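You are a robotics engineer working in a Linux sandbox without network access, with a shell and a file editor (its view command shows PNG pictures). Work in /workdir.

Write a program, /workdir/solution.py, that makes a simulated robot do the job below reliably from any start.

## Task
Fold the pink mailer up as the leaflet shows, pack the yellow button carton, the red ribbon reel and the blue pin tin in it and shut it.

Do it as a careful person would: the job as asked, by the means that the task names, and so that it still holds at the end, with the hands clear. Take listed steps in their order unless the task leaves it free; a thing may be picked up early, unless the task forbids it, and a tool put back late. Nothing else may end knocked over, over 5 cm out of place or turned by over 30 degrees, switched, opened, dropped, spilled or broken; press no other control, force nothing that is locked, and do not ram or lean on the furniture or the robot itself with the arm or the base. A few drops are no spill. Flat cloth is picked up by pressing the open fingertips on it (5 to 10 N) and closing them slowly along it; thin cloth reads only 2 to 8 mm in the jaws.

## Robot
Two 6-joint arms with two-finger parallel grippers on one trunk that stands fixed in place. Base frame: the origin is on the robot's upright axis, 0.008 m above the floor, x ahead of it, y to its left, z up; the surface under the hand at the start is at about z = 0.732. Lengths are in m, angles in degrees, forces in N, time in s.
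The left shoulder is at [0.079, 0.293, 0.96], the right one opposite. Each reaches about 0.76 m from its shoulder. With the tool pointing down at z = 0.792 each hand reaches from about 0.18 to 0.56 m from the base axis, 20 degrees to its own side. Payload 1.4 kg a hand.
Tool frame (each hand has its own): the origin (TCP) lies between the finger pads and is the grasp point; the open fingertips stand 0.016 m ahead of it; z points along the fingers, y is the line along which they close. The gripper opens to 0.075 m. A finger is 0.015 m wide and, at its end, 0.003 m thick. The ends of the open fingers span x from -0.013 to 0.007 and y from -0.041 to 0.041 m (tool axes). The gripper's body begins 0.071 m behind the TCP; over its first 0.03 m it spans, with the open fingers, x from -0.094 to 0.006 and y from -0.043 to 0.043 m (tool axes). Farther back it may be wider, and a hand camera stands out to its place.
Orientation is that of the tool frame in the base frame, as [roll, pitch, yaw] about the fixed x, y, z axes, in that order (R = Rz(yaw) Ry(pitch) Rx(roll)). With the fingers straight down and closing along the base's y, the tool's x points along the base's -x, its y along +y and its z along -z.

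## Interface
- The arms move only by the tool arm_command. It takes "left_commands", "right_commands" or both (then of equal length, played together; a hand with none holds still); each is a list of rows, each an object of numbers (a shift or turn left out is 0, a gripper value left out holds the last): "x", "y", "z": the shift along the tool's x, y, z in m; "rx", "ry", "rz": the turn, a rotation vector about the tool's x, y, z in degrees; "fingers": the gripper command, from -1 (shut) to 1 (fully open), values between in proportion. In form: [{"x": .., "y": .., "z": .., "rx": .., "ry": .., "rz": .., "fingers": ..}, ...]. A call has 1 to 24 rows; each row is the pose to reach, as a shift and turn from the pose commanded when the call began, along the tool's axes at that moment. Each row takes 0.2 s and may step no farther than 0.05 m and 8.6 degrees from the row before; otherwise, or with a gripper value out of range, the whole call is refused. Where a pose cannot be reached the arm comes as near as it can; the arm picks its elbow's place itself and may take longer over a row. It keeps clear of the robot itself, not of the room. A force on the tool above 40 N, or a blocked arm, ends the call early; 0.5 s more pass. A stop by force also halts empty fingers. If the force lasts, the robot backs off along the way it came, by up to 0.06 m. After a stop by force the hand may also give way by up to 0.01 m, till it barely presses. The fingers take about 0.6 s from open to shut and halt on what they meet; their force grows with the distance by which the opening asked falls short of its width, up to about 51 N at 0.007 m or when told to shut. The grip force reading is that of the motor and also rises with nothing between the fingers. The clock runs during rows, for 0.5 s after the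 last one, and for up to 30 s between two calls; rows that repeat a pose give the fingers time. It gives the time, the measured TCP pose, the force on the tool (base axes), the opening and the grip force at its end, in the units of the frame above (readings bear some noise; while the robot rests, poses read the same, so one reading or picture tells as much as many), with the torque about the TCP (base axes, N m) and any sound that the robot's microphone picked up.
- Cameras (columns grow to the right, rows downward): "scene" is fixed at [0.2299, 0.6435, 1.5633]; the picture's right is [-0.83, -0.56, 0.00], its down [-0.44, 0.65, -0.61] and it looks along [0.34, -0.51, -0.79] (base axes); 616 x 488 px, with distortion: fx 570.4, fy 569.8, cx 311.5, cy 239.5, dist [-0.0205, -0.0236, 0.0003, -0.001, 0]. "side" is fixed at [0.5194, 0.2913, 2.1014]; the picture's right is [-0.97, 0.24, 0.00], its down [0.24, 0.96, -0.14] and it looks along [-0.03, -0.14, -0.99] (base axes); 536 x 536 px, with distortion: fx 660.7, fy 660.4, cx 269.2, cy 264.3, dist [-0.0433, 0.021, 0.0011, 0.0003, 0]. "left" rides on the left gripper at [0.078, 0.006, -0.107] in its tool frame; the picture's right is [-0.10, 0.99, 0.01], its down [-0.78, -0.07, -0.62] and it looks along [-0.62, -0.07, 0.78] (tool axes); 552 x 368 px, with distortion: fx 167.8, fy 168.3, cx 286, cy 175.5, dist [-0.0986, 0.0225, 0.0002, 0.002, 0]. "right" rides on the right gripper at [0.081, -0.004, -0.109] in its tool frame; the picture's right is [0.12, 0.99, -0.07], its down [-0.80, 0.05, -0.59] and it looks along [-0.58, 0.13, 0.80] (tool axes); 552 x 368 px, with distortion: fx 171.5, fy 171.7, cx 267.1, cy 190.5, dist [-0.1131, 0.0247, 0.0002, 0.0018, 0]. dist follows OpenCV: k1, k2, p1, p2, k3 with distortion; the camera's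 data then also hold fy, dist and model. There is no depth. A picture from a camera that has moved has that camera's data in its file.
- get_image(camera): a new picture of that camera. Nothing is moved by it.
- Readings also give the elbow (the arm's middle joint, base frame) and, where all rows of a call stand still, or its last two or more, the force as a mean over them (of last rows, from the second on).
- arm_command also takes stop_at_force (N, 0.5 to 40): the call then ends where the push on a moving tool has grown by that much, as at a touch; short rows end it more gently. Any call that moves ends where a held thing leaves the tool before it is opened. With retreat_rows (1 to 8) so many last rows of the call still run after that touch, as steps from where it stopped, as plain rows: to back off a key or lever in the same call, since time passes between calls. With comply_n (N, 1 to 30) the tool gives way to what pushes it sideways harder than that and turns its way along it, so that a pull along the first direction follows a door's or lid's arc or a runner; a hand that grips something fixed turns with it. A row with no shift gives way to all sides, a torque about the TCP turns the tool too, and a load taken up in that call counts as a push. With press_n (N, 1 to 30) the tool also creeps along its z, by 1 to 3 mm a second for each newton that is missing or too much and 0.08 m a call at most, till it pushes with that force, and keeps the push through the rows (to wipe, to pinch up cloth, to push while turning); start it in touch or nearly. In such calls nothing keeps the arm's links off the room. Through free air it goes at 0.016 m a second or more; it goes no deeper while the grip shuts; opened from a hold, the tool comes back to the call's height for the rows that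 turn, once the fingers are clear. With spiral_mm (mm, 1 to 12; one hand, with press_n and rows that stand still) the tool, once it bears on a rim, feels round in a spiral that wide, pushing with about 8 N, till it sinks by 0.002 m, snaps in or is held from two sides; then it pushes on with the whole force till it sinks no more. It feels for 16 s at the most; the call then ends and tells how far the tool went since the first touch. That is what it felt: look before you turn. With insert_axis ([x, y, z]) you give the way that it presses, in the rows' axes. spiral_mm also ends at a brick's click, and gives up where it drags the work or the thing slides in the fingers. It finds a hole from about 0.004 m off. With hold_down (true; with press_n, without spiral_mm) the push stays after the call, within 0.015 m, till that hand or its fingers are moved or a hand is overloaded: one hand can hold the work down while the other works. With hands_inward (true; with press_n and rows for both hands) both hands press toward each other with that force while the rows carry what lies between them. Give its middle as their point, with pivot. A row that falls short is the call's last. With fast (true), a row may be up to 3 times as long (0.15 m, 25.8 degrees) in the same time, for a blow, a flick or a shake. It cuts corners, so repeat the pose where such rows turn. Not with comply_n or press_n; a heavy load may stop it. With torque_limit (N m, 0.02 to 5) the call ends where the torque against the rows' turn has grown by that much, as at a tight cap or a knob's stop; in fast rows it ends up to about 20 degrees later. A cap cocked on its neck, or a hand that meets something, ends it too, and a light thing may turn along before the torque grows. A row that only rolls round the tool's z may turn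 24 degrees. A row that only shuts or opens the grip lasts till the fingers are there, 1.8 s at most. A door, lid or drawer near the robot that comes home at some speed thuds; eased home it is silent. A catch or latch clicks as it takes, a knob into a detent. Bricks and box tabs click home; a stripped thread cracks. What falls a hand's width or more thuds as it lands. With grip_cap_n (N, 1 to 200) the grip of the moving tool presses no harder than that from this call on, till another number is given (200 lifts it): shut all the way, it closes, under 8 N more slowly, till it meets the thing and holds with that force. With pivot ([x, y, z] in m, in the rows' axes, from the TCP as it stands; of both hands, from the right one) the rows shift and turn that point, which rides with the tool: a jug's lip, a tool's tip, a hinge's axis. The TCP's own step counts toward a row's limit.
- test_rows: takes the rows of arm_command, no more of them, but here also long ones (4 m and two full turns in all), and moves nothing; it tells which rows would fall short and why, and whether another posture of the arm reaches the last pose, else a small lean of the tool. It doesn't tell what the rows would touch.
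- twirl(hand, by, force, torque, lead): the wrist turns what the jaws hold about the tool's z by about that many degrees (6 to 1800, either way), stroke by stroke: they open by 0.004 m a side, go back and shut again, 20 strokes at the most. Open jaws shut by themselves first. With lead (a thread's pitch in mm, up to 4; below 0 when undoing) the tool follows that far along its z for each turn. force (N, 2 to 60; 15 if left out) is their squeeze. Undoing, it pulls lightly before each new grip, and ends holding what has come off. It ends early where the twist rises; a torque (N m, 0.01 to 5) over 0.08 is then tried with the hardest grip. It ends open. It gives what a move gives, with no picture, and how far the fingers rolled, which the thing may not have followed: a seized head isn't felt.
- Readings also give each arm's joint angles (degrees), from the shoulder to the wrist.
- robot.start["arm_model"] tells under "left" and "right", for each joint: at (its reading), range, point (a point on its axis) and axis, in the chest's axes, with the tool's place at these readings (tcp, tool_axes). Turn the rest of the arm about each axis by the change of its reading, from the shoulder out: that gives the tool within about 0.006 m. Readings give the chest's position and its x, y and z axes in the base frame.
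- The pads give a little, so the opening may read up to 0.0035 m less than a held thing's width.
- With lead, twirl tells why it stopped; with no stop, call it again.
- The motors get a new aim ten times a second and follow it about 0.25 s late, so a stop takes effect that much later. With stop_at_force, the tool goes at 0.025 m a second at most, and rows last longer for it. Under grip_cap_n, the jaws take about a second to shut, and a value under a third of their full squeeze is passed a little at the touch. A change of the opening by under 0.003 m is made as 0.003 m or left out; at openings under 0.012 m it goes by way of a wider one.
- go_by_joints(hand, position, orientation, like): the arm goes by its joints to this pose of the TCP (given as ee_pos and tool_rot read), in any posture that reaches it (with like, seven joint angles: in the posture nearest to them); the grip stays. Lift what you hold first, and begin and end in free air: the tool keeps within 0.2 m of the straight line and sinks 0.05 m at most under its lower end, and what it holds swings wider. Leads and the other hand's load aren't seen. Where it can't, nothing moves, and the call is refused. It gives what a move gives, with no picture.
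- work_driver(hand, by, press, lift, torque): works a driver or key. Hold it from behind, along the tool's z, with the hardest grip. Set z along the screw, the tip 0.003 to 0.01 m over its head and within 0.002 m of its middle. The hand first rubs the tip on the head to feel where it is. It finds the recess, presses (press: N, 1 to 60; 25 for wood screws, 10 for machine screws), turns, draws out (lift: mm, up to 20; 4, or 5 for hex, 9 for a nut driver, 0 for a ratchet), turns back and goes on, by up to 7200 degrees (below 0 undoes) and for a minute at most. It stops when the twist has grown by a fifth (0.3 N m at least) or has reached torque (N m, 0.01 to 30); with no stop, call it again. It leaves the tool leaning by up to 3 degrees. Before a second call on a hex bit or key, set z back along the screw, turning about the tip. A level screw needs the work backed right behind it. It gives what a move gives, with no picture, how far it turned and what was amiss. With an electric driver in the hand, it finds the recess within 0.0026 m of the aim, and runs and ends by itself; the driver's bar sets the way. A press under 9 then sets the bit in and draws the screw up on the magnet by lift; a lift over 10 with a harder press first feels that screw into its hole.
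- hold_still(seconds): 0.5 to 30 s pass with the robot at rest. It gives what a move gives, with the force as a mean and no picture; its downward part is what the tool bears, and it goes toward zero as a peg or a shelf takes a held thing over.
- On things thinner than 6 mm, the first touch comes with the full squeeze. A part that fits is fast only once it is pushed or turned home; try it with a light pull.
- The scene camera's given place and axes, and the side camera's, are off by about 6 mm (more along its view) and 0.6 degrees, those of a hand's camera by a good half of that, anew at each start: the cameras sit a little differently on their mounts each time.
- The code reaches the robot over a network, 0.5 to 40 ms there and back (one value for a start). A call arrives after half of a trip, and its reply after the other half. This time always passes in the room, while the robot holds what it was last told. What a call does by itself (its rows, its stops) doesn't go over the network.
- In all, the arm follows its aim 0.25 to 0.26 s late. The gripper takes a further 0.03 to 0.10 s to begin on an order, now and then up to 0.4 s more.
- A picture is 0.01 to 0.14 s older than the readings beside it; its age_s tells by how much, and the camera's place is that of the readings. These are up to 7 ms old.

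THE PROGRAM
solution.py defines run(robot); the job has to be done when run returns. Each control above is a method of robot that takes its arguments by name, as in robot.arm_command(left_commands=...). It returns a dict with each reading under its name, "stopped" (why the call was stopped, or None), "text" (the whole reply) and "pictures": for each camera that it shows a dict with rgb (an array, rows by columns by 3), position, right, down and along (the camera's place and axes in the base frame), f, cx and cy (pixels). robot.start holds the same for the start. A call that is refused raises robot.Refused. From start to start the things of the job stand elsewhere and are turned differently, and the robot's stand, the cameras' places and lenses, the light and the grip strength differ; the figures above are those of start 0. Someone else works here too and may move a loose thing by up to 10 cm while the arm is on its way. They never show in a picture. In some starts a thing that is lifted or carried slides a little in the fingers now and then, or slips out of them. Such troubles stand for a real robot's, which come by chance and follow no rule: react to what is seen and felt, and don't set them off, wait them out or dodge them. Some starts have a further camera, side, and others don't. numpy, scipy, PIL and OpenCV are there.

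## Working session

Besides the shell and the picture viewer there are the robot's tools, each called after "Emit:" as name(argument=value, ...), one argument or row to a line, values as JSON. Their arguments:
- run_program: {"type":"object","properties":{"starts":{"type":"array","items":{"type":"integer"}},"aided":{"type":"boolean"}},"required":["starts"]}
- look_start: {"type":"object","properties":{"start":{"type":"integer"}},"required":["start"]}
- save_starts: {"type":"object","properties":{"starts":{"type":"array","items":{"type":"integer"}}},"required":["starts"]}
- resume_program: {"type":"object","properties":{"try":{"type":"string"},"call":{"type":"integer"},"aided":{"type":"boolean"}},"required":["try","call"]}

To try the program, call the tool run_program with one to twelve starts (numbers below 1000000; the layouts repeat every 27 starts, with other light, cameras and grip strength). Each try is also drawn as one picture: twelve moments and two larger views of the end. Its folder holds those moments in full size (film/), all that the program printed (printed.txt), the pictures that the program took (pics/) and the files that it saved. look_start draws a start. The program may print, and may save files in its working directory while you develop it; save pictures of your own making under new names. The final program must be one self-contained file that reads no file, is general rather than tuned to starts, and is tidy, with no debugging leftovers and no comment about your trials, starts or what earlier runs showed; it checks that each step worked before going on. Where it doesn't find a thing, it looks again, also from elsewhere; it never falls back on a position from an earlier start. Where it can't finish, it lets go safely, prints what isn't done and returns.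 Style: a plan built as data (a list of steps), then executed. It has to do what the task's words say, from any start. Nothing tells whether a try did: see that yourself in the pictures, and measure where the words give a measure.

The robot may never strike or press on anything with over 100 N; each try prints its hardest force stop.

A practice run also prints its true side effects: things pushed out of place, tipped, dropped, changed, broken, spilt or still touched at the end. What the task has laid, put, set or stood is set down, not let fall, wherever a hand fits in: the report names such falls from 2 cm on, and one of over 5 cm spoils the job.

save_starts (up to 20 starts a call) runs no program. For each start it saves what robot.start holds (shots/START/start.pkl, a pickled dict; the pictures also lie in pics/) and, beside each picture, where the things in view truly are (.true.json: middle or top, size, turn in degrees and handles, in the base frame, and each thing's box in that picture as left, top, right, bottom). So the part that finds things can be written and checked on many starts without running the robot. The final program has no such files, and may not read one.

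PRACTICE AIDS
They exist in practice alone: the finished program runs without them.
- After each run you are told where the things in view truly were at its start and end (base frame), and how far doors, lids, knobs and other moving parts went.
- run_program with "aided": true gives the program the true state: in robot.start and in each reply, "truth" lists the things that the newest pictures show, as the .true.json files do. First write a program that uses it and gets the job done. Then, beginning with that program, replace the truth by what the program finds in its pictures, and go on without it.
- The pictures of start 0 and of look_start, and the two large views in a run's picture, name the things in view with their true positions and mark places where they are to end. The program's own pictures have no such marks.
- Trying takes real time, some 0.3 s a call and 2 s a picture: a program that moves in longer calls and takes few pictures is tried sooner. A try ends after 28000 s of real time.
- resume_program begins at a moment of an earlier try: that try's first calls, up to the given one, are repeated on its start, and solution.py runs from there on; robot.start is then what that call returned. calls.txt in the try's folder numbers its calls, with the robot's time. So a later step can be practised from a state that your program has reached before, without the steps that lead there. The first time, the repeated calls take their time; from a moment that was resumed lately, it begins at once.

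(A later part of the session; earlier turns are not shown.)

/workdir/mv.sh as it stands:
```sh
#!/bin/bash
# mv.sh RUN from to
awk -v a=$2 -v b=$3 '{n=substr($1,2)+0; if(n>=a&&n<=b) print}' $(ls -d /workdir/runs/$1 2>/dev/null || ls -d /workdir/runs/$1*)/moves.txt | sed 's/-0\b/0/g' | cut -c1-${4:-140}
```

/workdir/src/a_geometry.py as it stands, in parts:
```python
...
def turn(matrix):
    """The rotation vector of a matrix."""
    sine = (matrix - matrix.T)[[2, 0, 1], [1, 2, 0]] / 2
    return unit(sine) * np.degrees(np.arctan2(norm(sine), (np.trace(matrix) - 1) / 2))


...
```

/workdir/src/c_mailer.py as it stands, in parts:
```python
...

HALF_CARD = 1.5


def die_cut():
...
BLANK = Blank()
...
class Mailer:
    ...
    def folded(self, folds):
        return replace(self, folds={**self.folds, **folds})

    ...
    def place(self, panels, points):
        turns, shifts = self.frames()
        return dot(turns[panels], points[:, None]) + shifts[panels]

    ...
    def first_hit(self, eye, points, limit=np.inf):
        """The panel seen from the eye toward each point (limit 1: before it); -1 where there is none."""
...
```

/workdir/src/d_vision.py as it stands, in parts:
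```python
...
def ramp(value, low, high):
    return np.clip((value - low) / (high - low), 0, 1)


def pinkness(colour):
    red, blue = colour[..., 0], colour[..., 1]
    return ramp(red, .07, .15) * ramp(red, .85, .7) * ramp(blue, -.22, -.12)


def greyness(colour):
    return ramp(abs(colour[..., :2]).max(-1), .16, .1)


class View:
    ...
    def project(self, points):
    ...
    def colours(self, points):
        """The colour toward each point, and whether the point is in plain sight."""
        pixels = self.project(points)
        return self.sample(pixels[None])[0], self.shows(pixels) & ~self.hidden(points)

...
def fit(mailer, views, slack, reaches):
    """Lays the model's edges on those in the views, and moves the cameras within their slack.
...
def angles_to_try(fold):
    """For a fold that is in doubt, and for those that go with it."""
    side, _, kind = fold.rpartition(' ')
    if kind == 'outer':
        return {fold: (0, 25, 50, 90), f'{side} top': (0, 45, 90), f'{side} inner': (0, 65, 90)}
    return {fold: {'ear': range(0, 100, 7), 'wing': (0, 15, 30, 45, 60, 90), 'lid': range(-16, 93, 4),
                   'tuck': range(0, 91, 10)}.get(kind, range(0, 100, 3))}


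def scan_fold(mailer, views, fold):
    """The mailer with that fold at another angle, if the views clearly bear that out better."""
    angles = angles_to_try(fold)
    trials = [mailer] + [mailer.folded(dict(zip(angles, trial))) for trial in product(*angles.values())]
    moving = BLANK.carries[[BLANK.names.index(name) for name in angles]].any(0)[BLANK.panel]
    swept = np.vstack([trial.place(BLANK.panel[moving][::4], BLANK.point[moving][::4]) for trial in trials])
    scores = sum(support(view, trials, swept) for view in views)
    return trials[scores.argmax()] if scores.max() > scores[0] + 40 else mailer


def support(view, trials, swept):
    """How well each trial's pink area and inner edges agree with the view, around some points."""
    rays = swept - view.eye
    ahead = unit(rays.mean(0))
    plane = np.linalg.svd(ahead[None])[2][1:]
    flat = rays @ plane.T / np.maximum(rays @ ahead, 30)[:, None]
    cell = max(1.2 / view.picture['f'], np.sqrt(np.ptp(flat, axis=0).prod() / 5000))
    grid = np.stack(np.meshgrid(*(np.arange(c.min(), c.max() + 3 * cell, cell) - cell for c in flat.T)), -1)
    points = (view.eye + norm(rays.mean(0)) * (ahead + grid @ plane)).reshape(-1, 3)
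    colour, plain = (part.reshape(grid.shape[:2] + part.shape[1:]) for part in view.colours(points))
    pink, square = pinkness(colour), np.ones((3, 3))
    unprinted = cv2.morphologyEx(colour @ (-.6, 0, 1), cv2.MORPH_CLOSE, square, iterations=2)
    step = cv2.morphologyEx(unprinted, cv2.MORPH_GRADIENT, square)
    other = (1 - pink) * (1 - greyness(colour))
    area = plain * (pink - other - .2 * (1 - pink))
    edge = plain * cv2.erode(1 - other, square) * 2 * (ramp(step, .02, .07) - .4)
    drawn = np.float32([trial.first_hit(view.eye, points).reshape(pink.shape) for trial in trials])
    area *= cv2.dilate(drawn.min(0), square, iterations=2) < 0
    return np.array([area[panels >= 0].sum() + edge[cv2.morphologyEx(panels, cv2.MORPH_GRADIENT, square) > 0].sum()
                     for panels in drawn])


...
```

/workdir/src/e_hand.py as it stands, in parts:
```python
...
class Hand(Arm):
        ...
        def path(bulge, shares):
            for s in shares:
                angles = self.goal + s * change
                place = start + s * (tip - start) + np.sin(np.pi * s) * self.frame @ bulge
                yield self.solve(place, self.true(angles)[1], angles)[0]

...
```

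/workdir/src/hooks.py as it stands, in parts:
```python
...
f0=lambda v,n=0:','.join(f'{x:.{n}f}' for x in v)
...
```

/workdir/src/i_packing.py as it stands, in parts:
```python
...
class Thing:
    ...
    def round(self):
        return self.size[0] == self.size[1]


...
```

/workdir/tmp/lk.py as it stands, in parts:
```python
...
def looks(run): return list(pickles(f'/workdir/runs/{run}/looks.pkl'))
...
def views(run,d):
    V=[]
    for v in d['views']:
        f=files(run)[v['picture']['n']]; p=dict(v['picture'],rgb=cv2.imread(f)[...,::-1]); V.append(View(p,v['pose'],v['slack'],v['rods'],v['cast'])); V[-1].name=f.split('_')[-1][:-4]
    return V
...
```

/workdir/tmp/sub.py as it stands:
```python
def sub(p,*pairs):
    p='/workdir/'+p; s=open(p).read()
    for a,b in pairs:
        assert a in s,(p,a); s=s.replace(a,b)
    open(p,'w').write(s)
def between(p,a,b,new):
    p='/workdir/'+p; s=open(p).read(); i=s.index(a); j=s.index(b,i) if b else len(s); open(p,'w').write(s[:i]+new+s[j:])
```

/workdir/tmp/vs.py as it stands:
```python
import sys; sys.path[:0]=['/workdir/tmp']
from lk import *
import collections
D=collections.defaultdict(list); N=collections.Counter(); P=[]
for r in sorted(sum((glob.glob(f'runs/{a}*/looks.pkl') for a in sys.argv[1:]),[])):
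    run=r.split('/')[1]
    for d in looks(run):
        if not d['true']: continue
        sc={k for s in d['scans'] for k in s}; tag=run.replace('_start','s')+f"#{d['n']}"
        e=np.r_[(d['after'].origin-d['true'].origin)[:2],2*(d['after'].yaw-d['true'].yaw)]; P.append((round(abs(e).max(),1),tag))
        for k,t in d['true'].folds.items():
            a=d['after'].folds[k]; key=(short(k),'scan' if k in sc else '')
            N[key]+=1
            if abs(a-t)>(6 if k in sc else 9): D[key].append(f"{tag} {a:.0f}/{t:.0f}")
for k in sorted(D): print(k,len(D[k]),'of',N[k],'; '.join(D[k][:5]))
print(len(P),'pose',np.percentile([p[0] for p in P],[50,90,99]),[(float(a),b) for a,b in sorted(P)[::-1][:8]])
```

View /workdir/runs/111_start35/film.png

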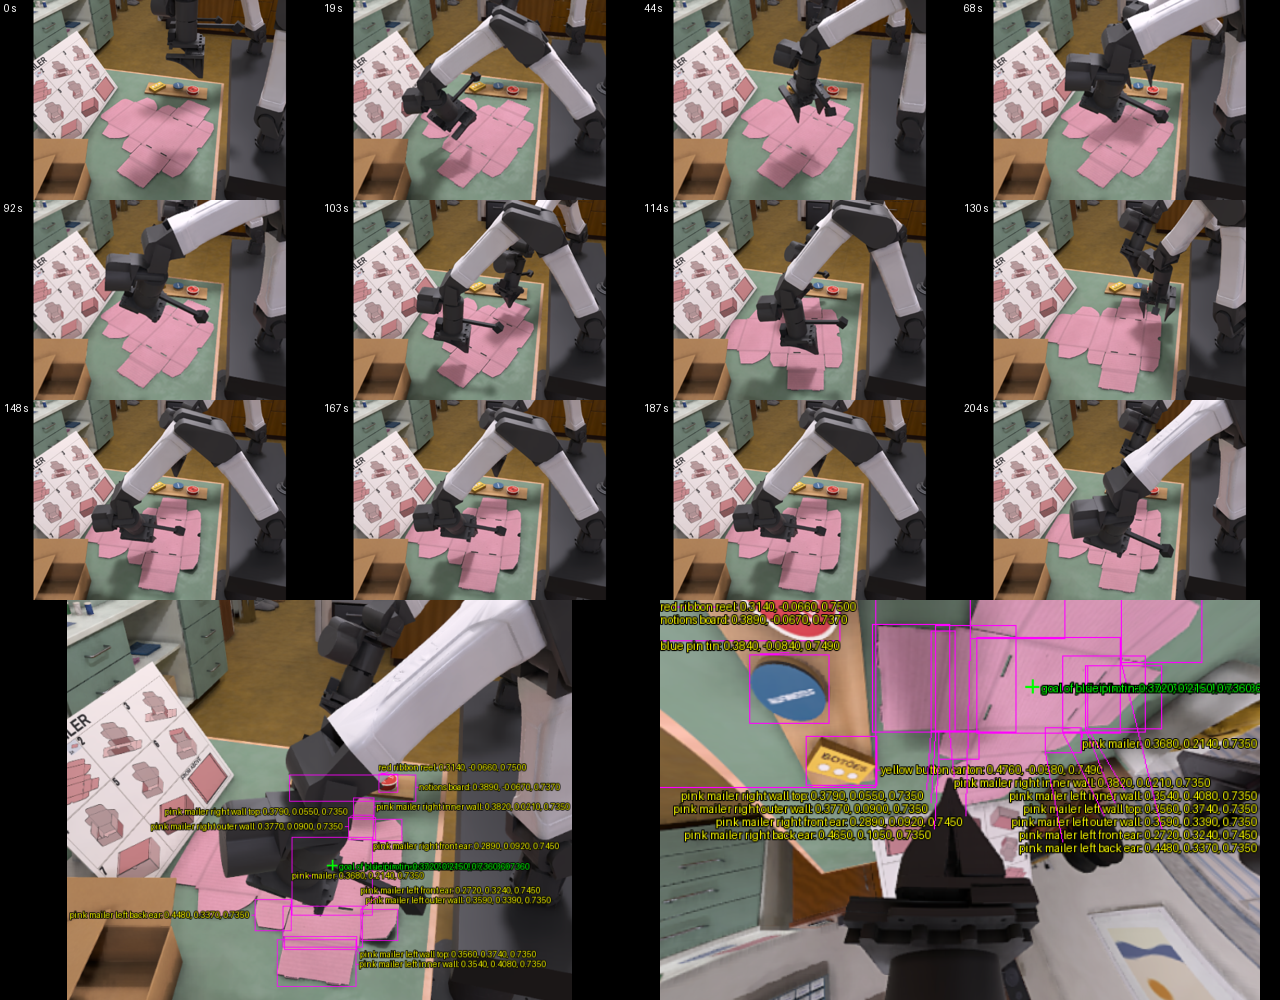

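```bash
cd /workdir && awk '{n=substr($1,2)+0; if(n>=380&&n<=470) print}' runs/111_start48/log.txt | cut -c1-150; cat tmp/lk.py | head -30; cat tmp/rl.py; python3 tmp/vs.py 111 | tail -30
```

```text
#407 305s [8] fold_ear left back ok 418,76,-4 back=76 Lbear=85
#442 330s   look q0.67 -0.4,-0.2,-0.1 front 5/75 Lfear 0/87
#442 330s [9] fold_ear left front FAIL the left front ear crease stands at 0 degrees 418,76,-4 front=75 Lfear=87
#446 330s   look q0.66 -0.3,-0.2,-0.0 front 4/75 Lfear -0/87
#456 339s   look q0.70 1.0,-0.1,0.2 front 3/75 Lfear -2/87
#462 342s [3] fold_front right FAIL Trouble('the mailer is not in sight')['hold:24', 'check:100', 'look:93'] 420,76,-4 back=71
"""offline looks: L=looks(run); views(run,d); draw"""
import sys,pickle,glob,time; sys.path[:0]=['/workdir/src','/workdir/tmp']
from hooks import *
def looks(run): return list(pickles(f'/workdir/runs/{run}/looks.pkl'))
_F={}
def files(run):
    if run not in _F: _F[run]=sorted((f for f in glob.glob(f'/workdir/runs/{run}/pics/*.png') if not f.split('/')[-1].startswith('000_')),key=lambda f:int(f.split('/')[-1].split('_')[0]))
    if 'resumed' in open(f'/workdir/runs/{run}/log.txt').readline(): return _F[run][1:]
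    return _F[run]
def views(run,d):
    V=[]
    for v in d['views']:
        f=files(run)[v['picture']['n']]; p=dict(v['picture'],rgb=cv2.imread(f)[...,::-1]); V.append(View(p,v['pose'],v['slack'],v['rods'],v['cast'])); V[-1].name=f.split('_')[-1][:-4]
    return V
def draw(view,m,size=460,zoom=2):
    im=cv2.resize(view.picture['rgb'][...,::-1],None,fx=zoom,fy=zoom,interpolation=cv2.INTER_CUBIC); e=Edges(view,m); o,c=e.search(2)
    for q,s,k in zip(e.pixel,e.outline,c): cv2.circle(im,(int(q[0]*zoom+1),int(q[1]*zoom+1)),1,((255,0,0) if s else (0,160,0)) if k>.3 else (0,255,255),-1)
    x,y=np.clip(view.project(m.origin+30*Z)*zoom-size/2,0,np.array(im.shape[1::-1])-size).astype(int)
    return im[y:y+size,x:x+size]
if __name__=='__main__':
    run=sys.argv[1]; L=looks(run); ims=[]
    for n in sys.argv[2:]:
        d=min(L,key=lambda d:abs(d['n']-int(n))); ims.append(np.hstack([draw(v,d['true'] or d['after'],400,1.5) for v in views(run,d)]))
    cv2.imwrite('/workdir/tmp/a.png',np.vstack(ims))
"""replays the looks of runs with the present vision code; the belief runs on from look to look"""
import sys; sys.path[:0]=['/workdir/tmp']
from lk import *
import hooks,collections,os
from multiprocessing import Pool
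NOSIDE=os.environ.get('NOSIDE')
def one(run):
    out=[]; j=Job.__new__(Job); last=None
    for d in looks(run):
        if not d['true'] or d['true'].origin[2]>d['after'].origin[2]+4: last=None; continue
        names=[s if isinstance(s,str) else k for s in d['scans'] for k in ([s] if isinstance(s,str) else s) if k in DOUBTS]
        if not names and d['n']%int(os.environ.get('SKIP',4)): continue
        V={v.name:v for v in views(run,d) if not(NOSIDE and v.name=='side')}; j.poses=V; j.view=lambda n:V[n]; j.mailer=d['before']; j.loose=d['loose']
        try: hooks._look(j,*names)
        except Trouble as e: print(run,d['n'],e); continue
        out.append((run,dict(n=d['n'],after=j.mailer,true=d['true'],scans=[DOUBTS[k][0] for k in names],q=hooks.Q[0])))
    return out
if __name__=='__main__':
    runs=[r.split('/')[1] for a in sys.argv[1:] for r in sorted(glob.glob(f'runs/{a}*/looks.pkl'))]
    D=collections.defaultdict(list); N=collections.Counter(); P=[]; Qs=[]
    for run,d in sum(Pool(2).map(one,runs,1),[]):
        sc={k for s in d['scans'] for k in s}; tag=run.replace('_start','s')+f"#{d['n']}"; Qs.append(d['q'])
        e=np.r_[(d['after'].origin-d['true'].origin)[:2],2*(d['after'].yaw-d['true'].yaw)]; P.append((round(abs(e).max(),1),tag))
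        for k,t in d['true'].folds.items():
            a=d['after'].folds[k]; key=(short(k),'scan' if k in sc else ''); N[key]+=1
            if abs(a-t)>(5 if k in sc else 9): D[key].append((-abs(a-t),f"{tag} {a:.0f}/{t:.0f}"))
    for k in sorted(D): print(*k,len(D[k]),'of',N[k],'; '.join(x[1] for x in sorted(D[k])[:3]))
    print(len(P),'pose',np.percentile([p[0] for p in P],[50,90,99]),[(float(a),b) for a,b in sorted(P)[::-1][:4]],'q',f0(np.percentile(Qs,[0,5,50]),2))
('Lbear', '') 8 of 744 111s19#361 -0/-14; 111s2#373 -0/-14; 111s28#401 -7/-20; 111s38#379 -1/-14; 111s41#427 -4/-16
('Lfear', '') 8 of 744 111s48#442 0/87; 111s48#446 -0/87; 111s48#456 -2/87; 111s48#478 -10/87; 111s48#484 -11/87
('Linner', '') 32 of 744 111s38#801 0/90; 111s38#821 0/86; 111s38#827 0/86; 111s38#837 0/86; 111s38#843 0/86
('Rbear', '') 1 of 744 111s18#700 80/90
('Rinner', '') 355 of 744 111s18#700 68/99; 111s18#720 65/86; 111s18#730 65/86; 111s18#736 65/86; 111s18#748 65/86
('Rtop', '') 40 of 744 111s18#700 94/80; 111s19#656 93/80; 111s2#708 91/81; 111s41#720 47/86; 111s41#740 45/93
('front', '') 13 of 744 111s42#348 90/79; 111s42#352 91/79; 111s42#375 92/78; 111s48#323 78/88; 111s48#329 78/88
('lid', '') 3 of 744 111s18#1376 102/92; 111s28#1288 103/92; 111s33#1450 101/92
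744 pose [1.1 1.9 2.7] [(7.7, '111s52#863'), (3.2, '111s48#484'), (3.1, '111s33#1272'), (2.9, '111s48#296'), (2.9, '111s42#1210'), (2.9, '111s38#921'), (2.8, '111s41#376'), (2.7, '111s42#1112')]
```

```bash
cd /workdir && python3 tmp/lk.py 111_start48 442 && cat > tmp/s48.py <<'E'
import sys; sys.path[:0]=['/workdir/tmp']
from lk import *
import d_vision
run=sys.argv[1]; d=min(looks(run),key=lambda d:abs(d['n']-int(sys.argv[2]))); V=views(run,d); fold=sys.argv[3]
print(d['before'].folds, [v.name for v in V],[v.cast for v in V])
slack=np.r_[10,10,5,[4*(n in d['loose']) for n in d['before'].folds]]
m,q,_=fit(d['before'],V,slack,(16,10,6,4,2)); print(q,{k:round(v) for k,v in m.folds.items() if abs(v)>1})
A=list(range(0,100,6))
trials=[m]+[m.folded({fold:a}) for a in A]
moving=BLANK.carries[[BLANK.names.index(fold)]].any(0)[BLANK.panel]
swept=np.vstack([t.place(BLANK.panel[moving][::4],BLANK.point[moving][::4]) for t in trials])
for v in V:
    s=support(v,trials,swept); print(v.name,f0(s[1:]-s[0]))
E
python3 tmp/s48.py 111_start48 442 front
```

```text
{'front': np.float64(81.23557921997768), 'back': np.float64(77.31056202257908), 'lid': np.float64(-1.5355559832885668), 'tuck': np.float64(0.0), 'left front ear': 88, 'left back ear': np.float64(84.96751640433669), 'left outer': np.float64(0.0), 'left top': np.float64(0.0), 'left inner': np.float64(0.0), 'left wing': np.float64(0.0), 'right front ear': np.float64(0.0), 'right back ear': np.float64(-10.704642047044679), 'right outer': np.float64(0.0), 'right top': np.float64(0.0), 'right inner': np.float64(0.0), 'right wing': np.float64(0.0)} ['scene', 'right', 'left', 'side'] [array([-0.1, -0.1,  0. ]), array([-0., -0.,  0.]), array([-0.1,  0. ,  0. ]), array([-0.,  0.,  0.])]
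0.796844928073626 {'front': 76, 'back': 78, 'lid': -2, 'left front ear': 89, 'left back ear': 85, 'right back ear': -10}
scene -221,-236,-247,-254,-264,-296,-316,-310,-294,-228,-128,-37,-1,16,-56,-101,-107
right 624,587,553,515,419,291,73,-36,-114,-133,-142,-193,-152,-73,-279,-322,-320
left 41,39,49,66,79,81,87,95,88,23,-24,-121,-19,15,-175,-259,-311
side 1057,1062,1045,985,923,845,752,629,488,334,165,1,135,-101,-637,-581,-495
```

View /workdir/tmp/a.png

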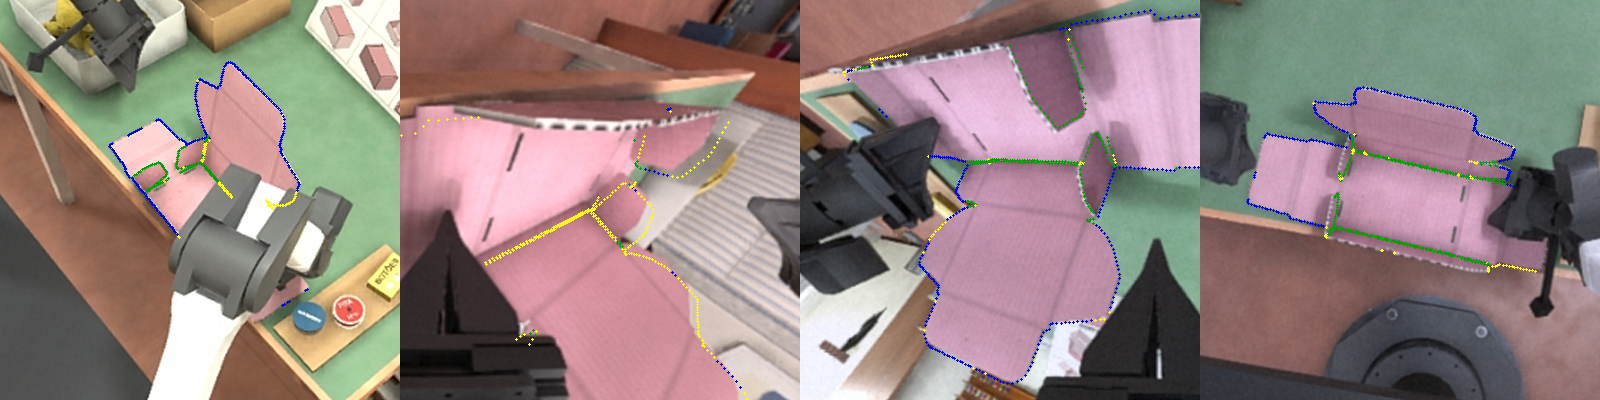

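```bash
cd /workdir && cat > tmp/hue.py <<'E'
import sys; sys.path[:0]=['/workdir/tmp']
from lk import *
from multiprocessing import Pool
def one(run):
    F=[];B=[]
    for d in looks(run)[::5]:
        if not d['true']: continue
        V=views(run,d); m,q,_=fit(d['true'],V,np.r_[2,2,1,np.ones(16)],(10,4,2))
        for v in V:
            g=np.mgrid[-1.6:1.6:.012,-1.1:1.1:.012].reshape(2,-1).T*(1 if v.name in HANDS else .4)
            P=v.eye+(np.c_[g,np.ones(len(g))]@v.axes.T)*(400 if v.name in HANDS else 1400)
            c,pl=v.colours(P); hit=(m.first_hit(v.eye,P)>=0).reshape(267,-1).astype(np.uint8)
            ins=cv2.erode(hit,np.ones((7,7))).ravel()>0; out=cv2.dilate(hit,np.ones((9,9))).ravel()==0
            F.append(c[pl&ins&(greyness(c)<.5)]); B.append(c[pl&out][::3])
    return run,np.vstack(F),np.vstack(B)
runs=[r.split('/')[1] for a in sys.argv[1:] for r in sorted(glob.glob(f'runs/{a}*/looks.pkl'))]
ims=[]
for run,F,B in Pool(2).map(one,runs,1):
    H=lambda c:np.log1p(np.histogram2d(-c[:,1],c[:,0],bins=(80,100),range=((-.4,.4),(-.1,.9)))[0])
    im=np.dstack([0*H(F),H(B)*40,H(F)*40]).clip(0,255).astype(np.uint8); im=cv2.resize(im,None,fx=2.5,fy=2.5)
    for y in (100,125,150): im[y,::4]=255
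    for x in (25,150): im[::4,x]=255
    cv2.putText(im,run[9:],(200,15),0,.5,(255,255,255)); ims.append(im)
    print(run,f0(np.percentile(F[:,1]-.25*F[:,0],[1,3,10,50,90]),2),'| bg pink %.3f'%pinkness(B).mean())
while len(ims)%6: ims.append(0*ims[0])
cv2.imwrite('tmp/a.png',np.vstack([np.hstack(ims[i:i+6]) for i in range(0,len(ims),6)]))
E
OMP_NUM_THREADS=1 python3 tmp/hue.py 111 109
```

```text
multiprocessing.pool.RemoteTraceback: 
"""
Traceback (most recent call last):
  File "/workdir/tmp/hue.py", line 12, in one
    c,pl=v.colours(P); hit=(m.first_hit(v.eye,P)>=0).reshape(267,-1).astype(np.uint8)
         ~~~~~~~~~^^^
  File "/workdir/src/d_vision.py", line 57, in colours
    return self.sample(pixels[None])[0], self.shows(pixels) & ~self.hidden(points)
           ~~~~~~~~~~~^^^^^^^^^^^^^^
  File "/workdir/src/d_vision.py", line 51, in sample
    return cv2.remap(self.colour, np.float32(pixels), None, cv2.INTER_LINEAR,
           ~~~~~~~~~^^^^^^^^^^^^^^^^^^^^^^^^^^^^^^^^^^^^^^^^^^^^^^^^^^^^^^^^^
cv2.error: OpenCV(4.12.0) /io/opencv/modules/imgproc/src/imgwarp.cpp:1713: error: (-215:Assertion failed) dst.cols < SHRT_MAX && dst.rows < SHRT_MAX && src.cols < SHRT_MAX && src.rows < SHRT_MAX in function 'remap'

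"""

The above exception was the direct cause of the following exception:

Traceback (most recent call last):
  File "/workdir/tmp/hue.py", line 18, in <module>
    for run,F,B in Pool(2).map(one,runs,1):
                   ~~~~~~~~~~~^^^^^^^^^^^^
cv2.error: OpenCV(4.12.0) /io/opencv/modules/imgproc/src/imgwarp.cpp:1713: error: (-215:Assertion failed) dst.cols < SHRT_MAX && dst.rows < SHRT_MAX && src.cols < SHRT_MAX && src.rows < SHRT_MAX in function 'remap'
```

View /workdir/tmp/a.png

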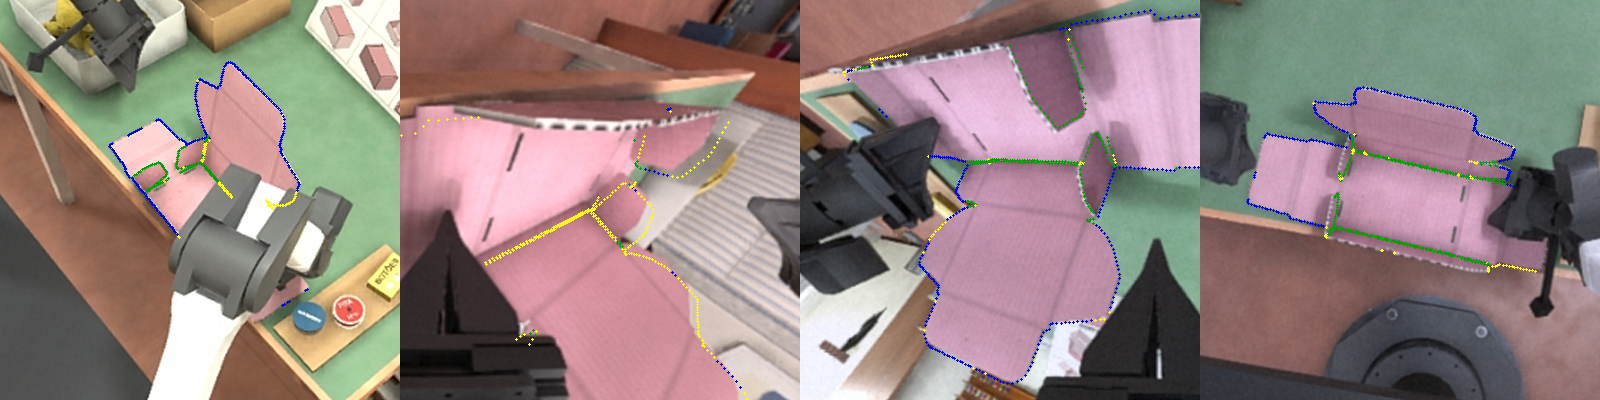

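```bash
cd /workdir && sed -i 's/:.012/:.016/g; s/reshape(267,-1)/reshape(200,-1)/; s/np.ones((7,7))/np.ones((5,5))/' tmp/hue.py && OMP_NUM_THREADS=1 python3 tmp/hue.py 111 109
```

```text
111_start18 -0.32,-0.07,-0.05,-0.01,0.01 | bg pink 0.081
111_start19 -0.33,-0.08,-0.06,0.00,0.04 | bg pink 0.194
111_start2 -0.13,-0.06,-0.04,0.03,0.05 | bg pink 0.047
111_start28 -0.08,-0.04,-0.02,0.02,0.04 | bg pink 0.126
111_start33 -0.46,-0.12,-0.07,-0.01,0.03 | bg pink 0.183
111_start35 -0.01,0.00,0.01,0.03,0.04 | bg pink 0.047
111_start38 -0.42,-0.12,-0.08,-0.02,0.00 | bg pink 0.039
111_start41 -0.33,-0.07,-0.03,0.01,0.03 | bg pink 0.079
111_start42 -0.09,-0.04,-0.02,0.03,0.05 | bg pink 0.058
111_start48 -0.06,-0.04,-0.02,0.03,0.05 | bg pink 0.308
111_start5 -0.38,-0.06,-0.02,0.02,0.06 | bg pink 0.121
111_start52 -0.33,-0.10,-0.05,-0.00,0.02 | bg pink 0.175
109_start13 -0.41,-0.06,-0.03,0.01,0.04 | bg pink 0.142
109_start14 -0.08,-0.06,-0.04,0.01,0.04 | bg pink 0.043
109_start15 -0.05,-0.04,-0.01,0.02,0.03 | bg pink 0.061
109_start18 -0.06,-0.05,-0.02,-0.00,0.01 | bg pink 0.089
109_start19 -0.09,-0.07,-0.05,0.01,0.04 | bg pink 0.198
109_start2 -0.03,-0.01,0.01,0.03,0.05 | bg pink 0.047
109_start21 -0.10,-0.07,-0.05,-0.01,0.02 | bg pink 0.110
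109_start23 -0.39,-0.06,-0.03,0.02,0.04 | bg pink 0.084
109_start26 -0.44,-0.06,-0.03,0.02,0.04 | bg pink 0.183
109_start5 -0.05,-0.03,-0.01,0.02,0.06 | bg pink 0.125
109_start8 -0.05,-0.04,-0.02,0.02,0.04 | bg pink 0.048
109_start9 -0.19,-0.08,-0.05,-0.01,0.01 | bg pink 0.126
```

View /workdir/tmp/a.png

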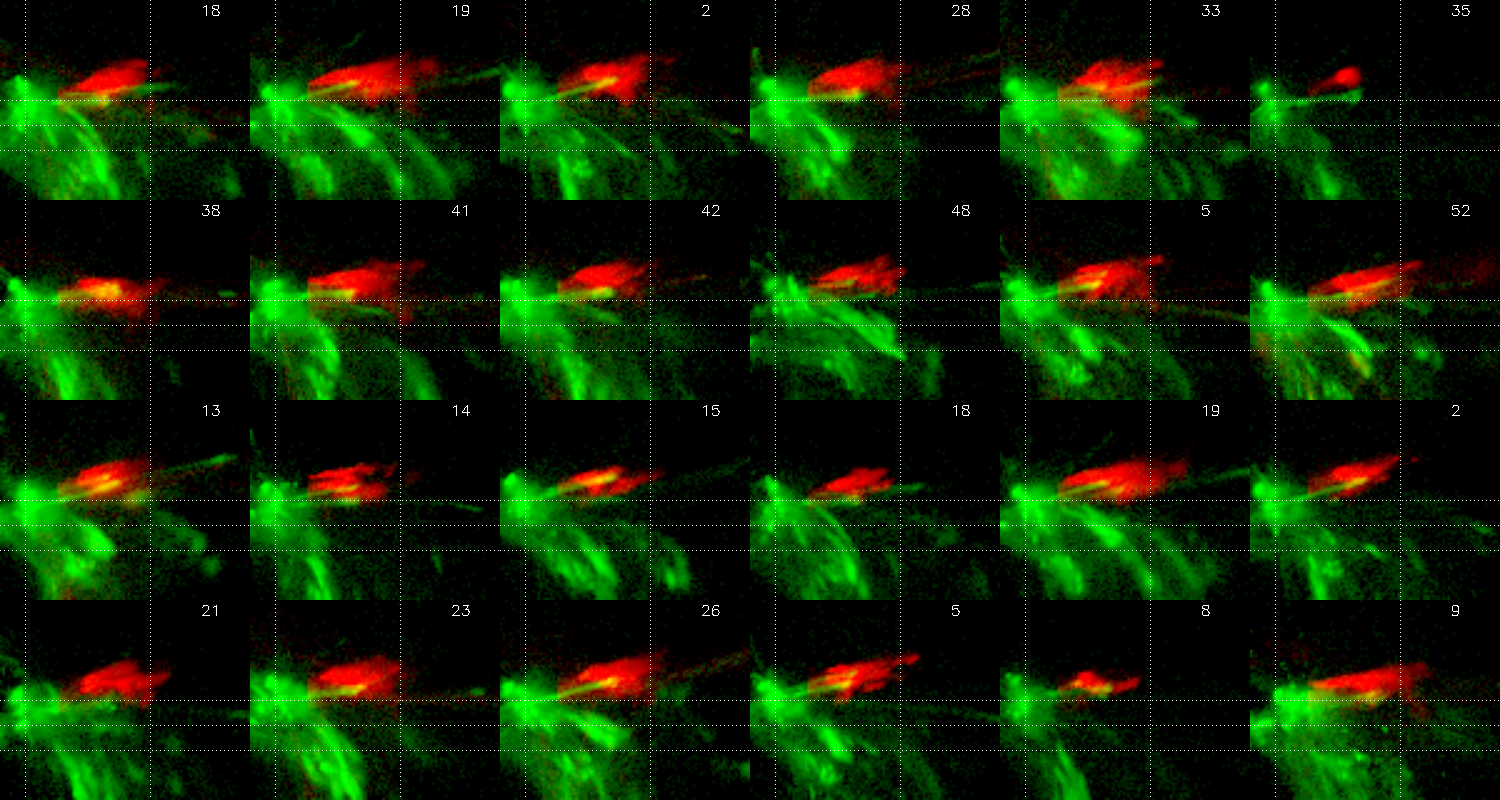

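```bash
cd /workdir && python3 - <<'E'
import sys; sys.path[:0]=['tmp']
from sub import *
sub('src/d_vision.py',
('''def pinkness(colour):
    red, blue = colour[..., 0], colour[..., 1]
    return ramp(red, .07, .15) * ramp(red, .85, .7) * ramp(blue, -.22, -.12)
''','''def pinkness(colour, least_blue=(-.22, -.12)):
    red, blue = colour[..., 0], colour[..., 1]
    return ramp(red, .07, .15) * ramp(red, .85, .7) * ramp(blue, *least_blue)
'''),
('pink, square = pinkness(colour), np.ones((3, 3))','pink, square = pinkness(colour, (-.07, 0)), np.ones((3, 3))'),
('''        return {fold: (0, 25, 50, 90), f'{side} top': (0, 45, 90), f'{side} inner': (0, 65, 90)}
    return {fold: {'ear': range(0, 100, 7), 'wing': (0, 15, 30, 45, 60, 90), 'lid': range(-16, 93, 4),
                   'tuck': range(0, 91, 10)}.get(kind, range(0, 100, 3))}
''','''        return (fold, f'{side} top', f'{side} inner'), [*product((0, 25, 50), (0, 45), (0, 65)), ROLLED]
    angles = {'ear': range(0, 100, 7), 'wing': (0, 15, 30, 45, 60, 90), 'lid': range(-16, 93, 4),
              'tuck': range(0, 91, 10)}.get(kind, range(0, 100, 3))
    return [fold], product(angles)
'''),
('''    """For a fold that is in doubt, and for those that go with it."""''','''    """A fold that is in doubt with those that go with it, and the sets of angles that they may have."""'''),
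('''    angles = angles_to_try(fold)
    trials = [mailer] + [mailer.folded(dict(zip(angles, trial))) for trial in product(*angles.values())]
    moving = BLANK.carries[[BLANK.names.index(name) for name in angles]].any(0)[BLANK.panel]
''','''    names, choices = angles_to_try(fold)
    trials = [mailer] + [mailer.folded(dict(zip(names, angles))) for angles in choices]
    moving = BLANK.carries[BLANK.names.index(fold)][BLANK.panel]
'''))
sub('src/c_mailer.py',('HALF_CARD = 1.5\n','HALF_CARD = 1.5\nROLLED = 90, 93, 87     # the three creases of a finished side wall\n'))
sub('tmp/rl.py',("names=[s if isinstance(s,str) else k for s in d['scans'] for k in ([s] if isinstance(s,str) else s) if k in DOUBTS]","names=d['scans']"),("scans=[DOUBTS[k][0] for k in names]","scans=[names]"),("if not names and d['n']%int(os.environ.get('SKIP',4)): continue","if not names: continue"))
E
python3 tmp/s48.py 111_start48 442 front | tail -4; time OMP_NUM_THREADS=1 python3 tmp/rl.py 111
cat > tmp/hc.py <<'E'
import sys; sys.path[:0]=['/workdir/tmp']
from lk import *
for run in sys.argv[1:]:
  print(run)
  for d in looks(run):
    if not d['true'] or not d['scans']: continue
    V=views(run,d); out=[]
    for v in V:
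        if v.name in HANDS: v.slack=(3,8)
    m,q,_=fit(d['true'],V,np.r_[1,1,.5,np.ones(16)],(40,28,18,10,6,4,2))
    print(d['n'],d['scans'][-1],'q%.2f'%q,*[f"{v.name} {f0(turn(v.axes@v.pose[0].T),1)} {f0(v.eye-v.pose[1])}" for v in V if v.name in HANDS])
E
python3 tmp/hc.py 111_start48 | head -9; grep cal runs/111_start48/cal.txt | tail -1
```

```text
scene -997,-959,-911,-844,-764,-680,-585,-477,-368,-256,-141,-34,-2,13,-44,-86,-92
right -2503,-2444,-2400,-2313,-2197,-1994,-1705,-1399,-1074,-717,-377,-201,-142,-67,-265,-314,-314
left -585,-599,-604,-600,-599,-610,-614,-608,-584,-491,-343,-111,-12,18,-165,-246,-298
side -1251,-1250,-1232,-1208,-1151,-1066,-975,-860,-730,-584,-412,-218,-1,-54,-583,-525,-439
Lbear  8 of 185 111s2#373 -0/-14; 111s19#361 -0/-14; 111s5#373 -1/-14
Linner  5 of 201 111s38#1292 0/87; 111s38#1226 0/87; 111s38#1060 0/86
Lwing scan 1 of 9 111s38#1129 95/89
Rbear  1 of 186 111s18#700 80/90
Rinner  71 of 201 111s41#1112 0/87; 111s41#1181 0/87; 111s41#1198 0/87
Rtop  6 of 201 111s41#857 45/93; 111s41#877 45/93; 111s41#1112 45/93
Rwing scan 1 of 15 111s2#1126 11/2
back scan 1 of 59 111s18#504 70/75
front  2 of 141 111s42#375 92/78; 111s42#352 91/79
front scan 1 of 60 111s48#478 66/75
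lid scan 6 of 37 111s28#1288 103/92; 111s18#1376 102/92; 111s33#1450 101/92
tuck scan 1 of 9 111s38#1226 67/48
201 pose [1.1 1.9 2.5] [(3.1, '111s33#1272'), (2.7, '111s42#1112'), (2.5, '111s5#1168'), (2.4, '111s18#1204')] q 0.68,0.78,0.89
111_start48
171 front q0.79 right -0.2,0.3,-0.1 0,-0,1 left -0.2,-0.2,0.1 0,-1,0
244 front q0.89 right 0.0,-0.1,0.4 0,-2,-1 left -0.7,-0.1,0.6 -0,-2,6
317 back q0.80 right 0.2,0.1,0.2 1,-3,-0 left -1.0,-1.9,0.4 4,-4,-3
353 back q0.87 right 1.0,-0.7,-0.2 4,-0,3 left -0.3,-0.0,0.3 -2,0,-1
376 back q0.75 right 0.9,-0.7,-0.1 3,-1,4 left -0.3,0.0,-0.3 -1,2,0
407 left back ear q0.78 right 1.0,-1.0,-0.0 5,-1,3 left -0.2,0.2,0.3 -1,1,0
442 left front ear q0.78 right 1.0,-1.1,0.2 5,-2,2 left -0.3,-0.1,0.1 -2,1,-0
446 lid q0.81 right 1.1,-1.2,0.3 6,-2,2 left 0.0,-0.5,-0.3 -2,2,-2
  cal 0.61
real	1m50.580s
user	3m20.324s
sys	0m1.817s
```

```bash
cd /workdir && ./mv.sh 111_start18 889 903; ./mv.sh 111_start18 1039 1051; echo; ./mv.sh 111_start33 870 1010; cat runs/111_start33/printed.txt | tail; grep -h 'left the tool' runs/1*/log.txt | wc -l; grep -l 'slipped' runs/*/log.txt
```

```text
#891 pack:195 r 95,217,34 e-3,2,-3 f0,0,1 g70 c-1,0,0,0 
#893 pack:196 r 97,217,22 e-2,1,0 f0,0,0 g70 c-1,0,0,0 
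#895 pack:196 r 94,215,10 e-4,0,-3 f0,0,1 g70 c-1,0,0,0 
#897 pack:200 r 95,215,9 e-3,0,-4 f0,1,1 g43 c-1,0,0,0 
#901 carry:178 r 98,216,100 e0,1,2 f0,-1,-1 g0 c-1,0,0,0 
#903 carry:178 r 101,215,24 e3,0,11 f1,-1,-4 g0 c-1,0,0,0 
#1039 pack:195 r 184,247,35 e-2,4,-2 f0,0,0 g71 c-2,-1,0,-1 
#1041 pack:196 r 184,245,16 e-3,0,-5 f0,1,1 g71 c-2,-1,0,-1 
#1043 pack:196 r 187,245,17 e1,2,4 f0,0,0 g71 c-2,-1,0,-1 
#1045 pack:200 r 186,244,11 e-1,0,-2 f-1,0,2 g44 c-2,-1,0,-1 
#1049 carry:178 r 181,244,88 e-6,0,-10 f0,0,2 g0 c-2,-1,0,-1 
#1051 carry:178 r 194,241,24 e7,-2,11 f1,0,-2 g0 c-2,-1,0,-1 

#877 approach:138 r 255,252,98 e1,0,4 f0,0,-1 g30 c-1,-2,0,0 
#879 approach:139 r 253,253,95 e-1,0,2 f1,0,-1 g30 c-1,-2,0,0 
#881 nudge:159 r 252,254,39 e-2,2,0 f0,0,0 g30 c-1,-2,0,0 
#883 nudge:160 r 255,256,32 e1,1,2 f0,0,0 g30 c-1,-2,0,0 
#885 nudge:160 r 256,254,30 e3,2,6 f0,0,-2 g30 c-1,-2,0,0 
#887 nudge:161 r 256,254,26 e3,2,5 f0,0,-7 g30 c-1,-2,0,0 
#889 nudge:161 r 256,254,26 e2,2,5 f0,0,-8 g30 c-1,-2,0,0 
#891 nudge:161 r 256,254,27 e3,2,5 f1,0,-9 g30 c-1,-2,0,0 
#893 nudge:161 r 256,254,25 e3,2,4 f2,-1,-9 g30 c-1,-2,0,0 
#895 nudge:161 r 254,254,26 e6,1,5 f-1,-1,-8 g30 c-1,-2,0,0 
#897 nudge:161 r 253,252,26 e5,0,5 f-2,0,-8 g30 c-1,-2,0,0 
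#899 nudge:161 r 253,252,25 e4,0,4 f-2,-1,-8 g30 c-1,-2,0,0 
#901 nudge:161 r 252,252,25 e4,0,3 f-2,-1,-8 g30 c-1,-2,0,0 
#903 nudge:161 r 243,251,25 e-1,-2,3 f-2,0,-9 g30 c-1,-2,0,0 
#905 nudge:161 r 241,251,25 e1,-1,4 f-2,0,-10 g30 c-1,-2,0,0 
#907 nudge:161 r 241,251,25 e1,-2,3 f-1,0,-10 g30 c-1,-2,0,0 
#909 nudge:163 r 241,250,93 e1,-2,1 f0,0,0 g30 c-1,-2,0,0 
#919 approach:139 r 253,224,103 e3,-2,4 f0,0,-1 g72 c0,-2,0,0 
#925 approach:139 r 244,248,100 e-1,1,-1 f0,0,0 g72 c0,-1,0,0 
#931 pack:195 r 247,245,44 e3,2,4 f0,0,-1 g72 c-1,-1,0,1 
#933 pack:196 r 254,251,36 e8,1,12 f0,0,-2 g72 c-1,-1,0,1 
#935 pack:196 r 246,244,18 e1,0,2 f0,0,-2 g72 c-1,-1,0,1 
#937 pack:200 r 245,243,16 e1,-1,0 f-1,0,-1 g48 c-1,-1,0,1 
#939 carry:178 r 247,242,113 e2,-2,12 f1,0,-2 g48 c-1,-1,0,1 
#941 carry:178 r 247,242,113 e3,-1,11 f1,0,-2 g48 c-1,-1,0,1 
#943 carry:178 r -21,244,98 e-1,0,-2 f-2,-2,1 g48 c-1,-1,0,1 
#945 carry:178 r -6,50,93 e0,-2,0 f0,0,0 g48 c-1,-1,0,1 
#953 carry:178 r 5,52,51 e1,0,1 f0,0,0 g26 c-1,-2,0,0 
#957 carry:178 r 243,247,15 e-1,2,-1 f0,0,0 g0 c-1,-2,0,0 
#959 - l 4,201,131 e0,0,0 f0,0,0 g0 c-1,-2,0,0 
#961 - l -10,219,228 e2,1,3 f0,-1,-1 g0 c-1,-2,0,0 
#963 - l -2,190,130 e-2,0,0 f0,0,0 g0 c-1,-2,0,0 
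#966 - r 245,247,16 e1,0,0 f0,0,0 g0 c-1,-2,0,0 
#968 - r 223,283,92 e-2,0,-3 f0,0,1 g0 c-1,-2,0,0 
#970 - r 0,190,130 e0,0,0 f0,0,0 g0 c-1,-2,0,0 
#981 seek:96 r 60,281,131 e0,1,1 f0,0,0 g75 c-1,-2,0,0 
#987 seek:96 r -14,-46,112 e1,-1,2 f0,0,0 g27 c1,-2,0,2 
#993 approach:139 r -6,56,88 e-1,0,-1 f0,0,0 g14 c0,-2,0,1 
#995 nudge:159 r -5,56,33 e0,0,-1 f0,0,0 g14 c0,-2,0,1 
#997 nudge:160 r -3,57,24 e0,1,0 f0,0,0 g14 c0,-2,0,1 
#999 nudge:160 r -5,56,20 e0,0,1 f0,0,-1 g14 c0,-2,0,1 
#1001 nudge:161 r -5,56,19 e0,1,2 f0,0,-7 g17 c0,-1,0,1 
#1003 nudge:161 r -3,55,19 e0,1,2 f3,-1,-8 g17 c1,-1,0,1 
#1005 nudge:161 r -1,55,20 e-1,2,3 f4,-1,-8 g17 c1,0,0,1 
#1007 nudge:161 r 2,50,19 e0,-2,2 f4,-1,-9 g17 c5,2,0,1 
#1009 nudge:163 r 5,52,89 e3,0,2 f0,0,0 g17 c5,2,0,1 
pack the yellow button carton: the yellow button carton had to be moved first
pack the yellow button carton: the yellow button carton has slipped out of the fingers
pack the yellow button carton: the yellow button carton had to be moved first
pack the yellow button carton: the yellow button carton had to be moved first
pack the yellow button carton: the yellow button carton had to be moved first
pack the yellow button carton: the yellow button carton had to be moved first
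10
runs/111_start18/log.txt
runs/111_start33/log.txt
```

```bash
cd /workdir && ./mv.sh 111_start52 820 869; grep '\[18\]' runs/111_*/log.txt | cut -c1-80; ls runs/111_start52/film runs/111_start33/film | tr '\n' ' '
```

```text
#821 hold:20 r -60,37,31 e0,0,0 f0,0,0 g32 c-1,0,0,-1 
#823 hold:20 r -56,67,120 e4,-3,3 f0,1,0 g32 c-1,0,0,-1 
#825 hold:20 r 0,190,129 e0,0,-1 f-1,0,1 g0 c-1,0,0,-1 
#831 - l -2,189,130 e-2,-1,0 f0,0,0 g1 c-2,-1,0,-1 
#837 approach:138 r 237,232,100 e1,0,0 f0,0,0 g70 c-2,-1,0,-1 
#839 approach:139 r 237,232,100 e1,0,0 f0,0,0 g70 c-2,-1,0,-1 
#845 pack:195 r 231,227,34 e-5,2,-5 f0,0,1 g70 c-2,0,0,-1 
#847 pack:196 r 233,228,17 e-3,1,-5 f0,0,1 g70 c-2,0,0,-1 
#849 pack:196 r 234,226,14 e-2,1,-1 f0,0,1 g70 c-2,0,0,-1 
#851 pack:200 r 236,225,13 e1,0,-1 f0,0,2 g42 c-2,0,0,-1 
#853 carry:178 r 239,225,105 e4,0,6 f1,0,-1 g42 c-2,0,0,-1 
#855 carry:178 r 239,225,106 e3,0,7 f1,0,-1 g42 c-2,0,0,-1 
#857 carry:178 r -22,227,99 e-2,1,-1 f0,0,0 g42 c-47,-13,0,-33 
#859 carry:178 r -7,52,92 e0,0,-1 f0,0,1 g42 c-74,53,0,-57 
#865 carry:178 r -6,46,87 e0,0,0 f0,0,0 g42 c-82,47,0,316 
#869 carry:178 r 405,-77,13 e3,6,-2 f-1,1,1 g42 c-114,25,0,3 
runs/111_start18/log.txt:#867 597s [18] make_room left ok 384,125,9
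runs/111_start19/log.txt:#845 618s [18] make_room left ok 382,161,9
runs/111_start2/log.txt:#893 617s [18] make_room left ok 380,167,9
runs/111_start28/log.txt:#881 610s [18] make_room left ok 387,100,6
runs/111_start33/log.txt:#861 609s [18] make_room left ok 426,56,3
runs/111_start38/log.txt:#827 577s [18] make_room left ok 383,30,3
runs/111_start41/log.txt:#883 607s [18] make_room left ok 379,107,6
runs/111_start42/log.txt:#881 612s [18] make_room left ok 385,105,3
runs/111_start5/log.txt:#849 615s [18] make_room left ok 382,70,3
runs/111_start52/log.txt:#819 592s [18] make_room left ok 389,28,0
runs/111_start52/log.txt:#894 665s [18] make_room left FAIL OutOfReach("right ha
runs/111_start52/log.txt:#912 680s [18] make_room left FAIL Trouble('a hand was 
runs/111_start52/log.txt:#924 684s [18] make_room left FAIL OutOfReach("right ha
runs/111_start33/film: 00_0s.png 01_174s.png 02_377s.png 03_592s.png 04_654s.png 05_755s.png 06_811s.png 07_863s.png 08_910s.png 09_958s.png 10_1025s.png 11_1090s.png  runs/111_start52/film: 00_0s.png 01_71s.png 02_139s.png 03_219s.png 04_339s.png 05_398s.png 06_484s.png 07_523s.png 08_592s.png 09_609s.png 10_676s.png 11_689s.png 
```

```bash
cd /workdir && cat > tmp/pv.py <<'E'
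"""pv.py run:n:cam ... -> tmp/a.png (plain pictures)"""
import sys; sys.path[:0]=['/workdir/tmp']
from lk import *
ims=[]
for a in sys.argv[1:]:
    run,n,cam=a.split(':'); d=min(looks(run),key=lambda d:abs(d['n']-int(n)))
    for v in views(run,d):
        if v.name==cam:
            im=v.picture['rgb'][...,::-1]
            if cam not in HANDS:
                x,y=np.clip(v.project(d['after'].origin+(40,-80,30))-(165,110),0,np.array(im.shape[1::-1])-(330,220)).astype(int); im=im[y:y+220,x:x+330]
            ims.append(cv2.resize(im,(480,320),interpolation=cv2.INTER_CUBIC))
while len(ims)%3: ims.append(0*ims[0])
cv2.imwrite('tmp/a.png',np.vstack([np.hstack(ims[i:i+3]) for i in range(0,len(ims),3)]))
E
python3 tmp/pv.py 111_start33:950:right 111_start33:950:left 111_start33:990:right 111_start33:1030:right 111_start52:843:scene 111_start52:843:left; python3 - <<'E'
import sys; sys.path[:0]=['/workdir/tmp']
from lk import *
for run,a,b in (('111_start33',860,1120),('111_start18',880,1070)):
  last=None
  for d in looks(run):
    if a<d['n']<b:
        T=d['T']; m=T['pink mailer']; out=[]
        for k in T:
            if any(s in k for s in('carton','pin tin')) and 'goal' not in k and ('yellow' in k or run[-2:]=='18'):
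                t=T[k]; out.append(f"{f0((np.array(t.get('centre',t.get('top')))-m['centre'])*1000@rot(Z,m['yaw']+90))} {(t.get('yaw',0)-m['yaw']-90)%180:.0f}")
        if out!=last: print(d['n'],out)
        last=out
print(T['yellow button carton'])
E
```

```text
861 ['257,-255,15 72']
871 ['257,-255,16 72']
913 ['245,-251,16 73']
949 ['-12,-50,99 178']
975 ['-4,-56,10 171']
991 ['-6,-55,10 171']
1013 ['-5,-55,10 171']
1067 ['-3,-53,10 171']
1095 ['-3,-52,10 171']
881 ['98,-217,15 61', '190,-245,15 69']
921 ['90,-218,15 66', '190,-244,15 69']
953 ['-5,-52,101 175', '190,-244,15 69']
971 ['10,-55,9 177', '190,-244,15 68']
1023 ['9,-55,9 177', '187,-245,15 68']
1069 ['9,-55,9 177', '189,-247,15 71']
{'name': 'yellow button carton', 'centre': [0.407, 0.083, 0.746], 'size': [0.069, 0.043, 0.016], 'yaw': -173.0, 'tilt': 0, 'foot_top_z': [0.738, 0.754]}
```

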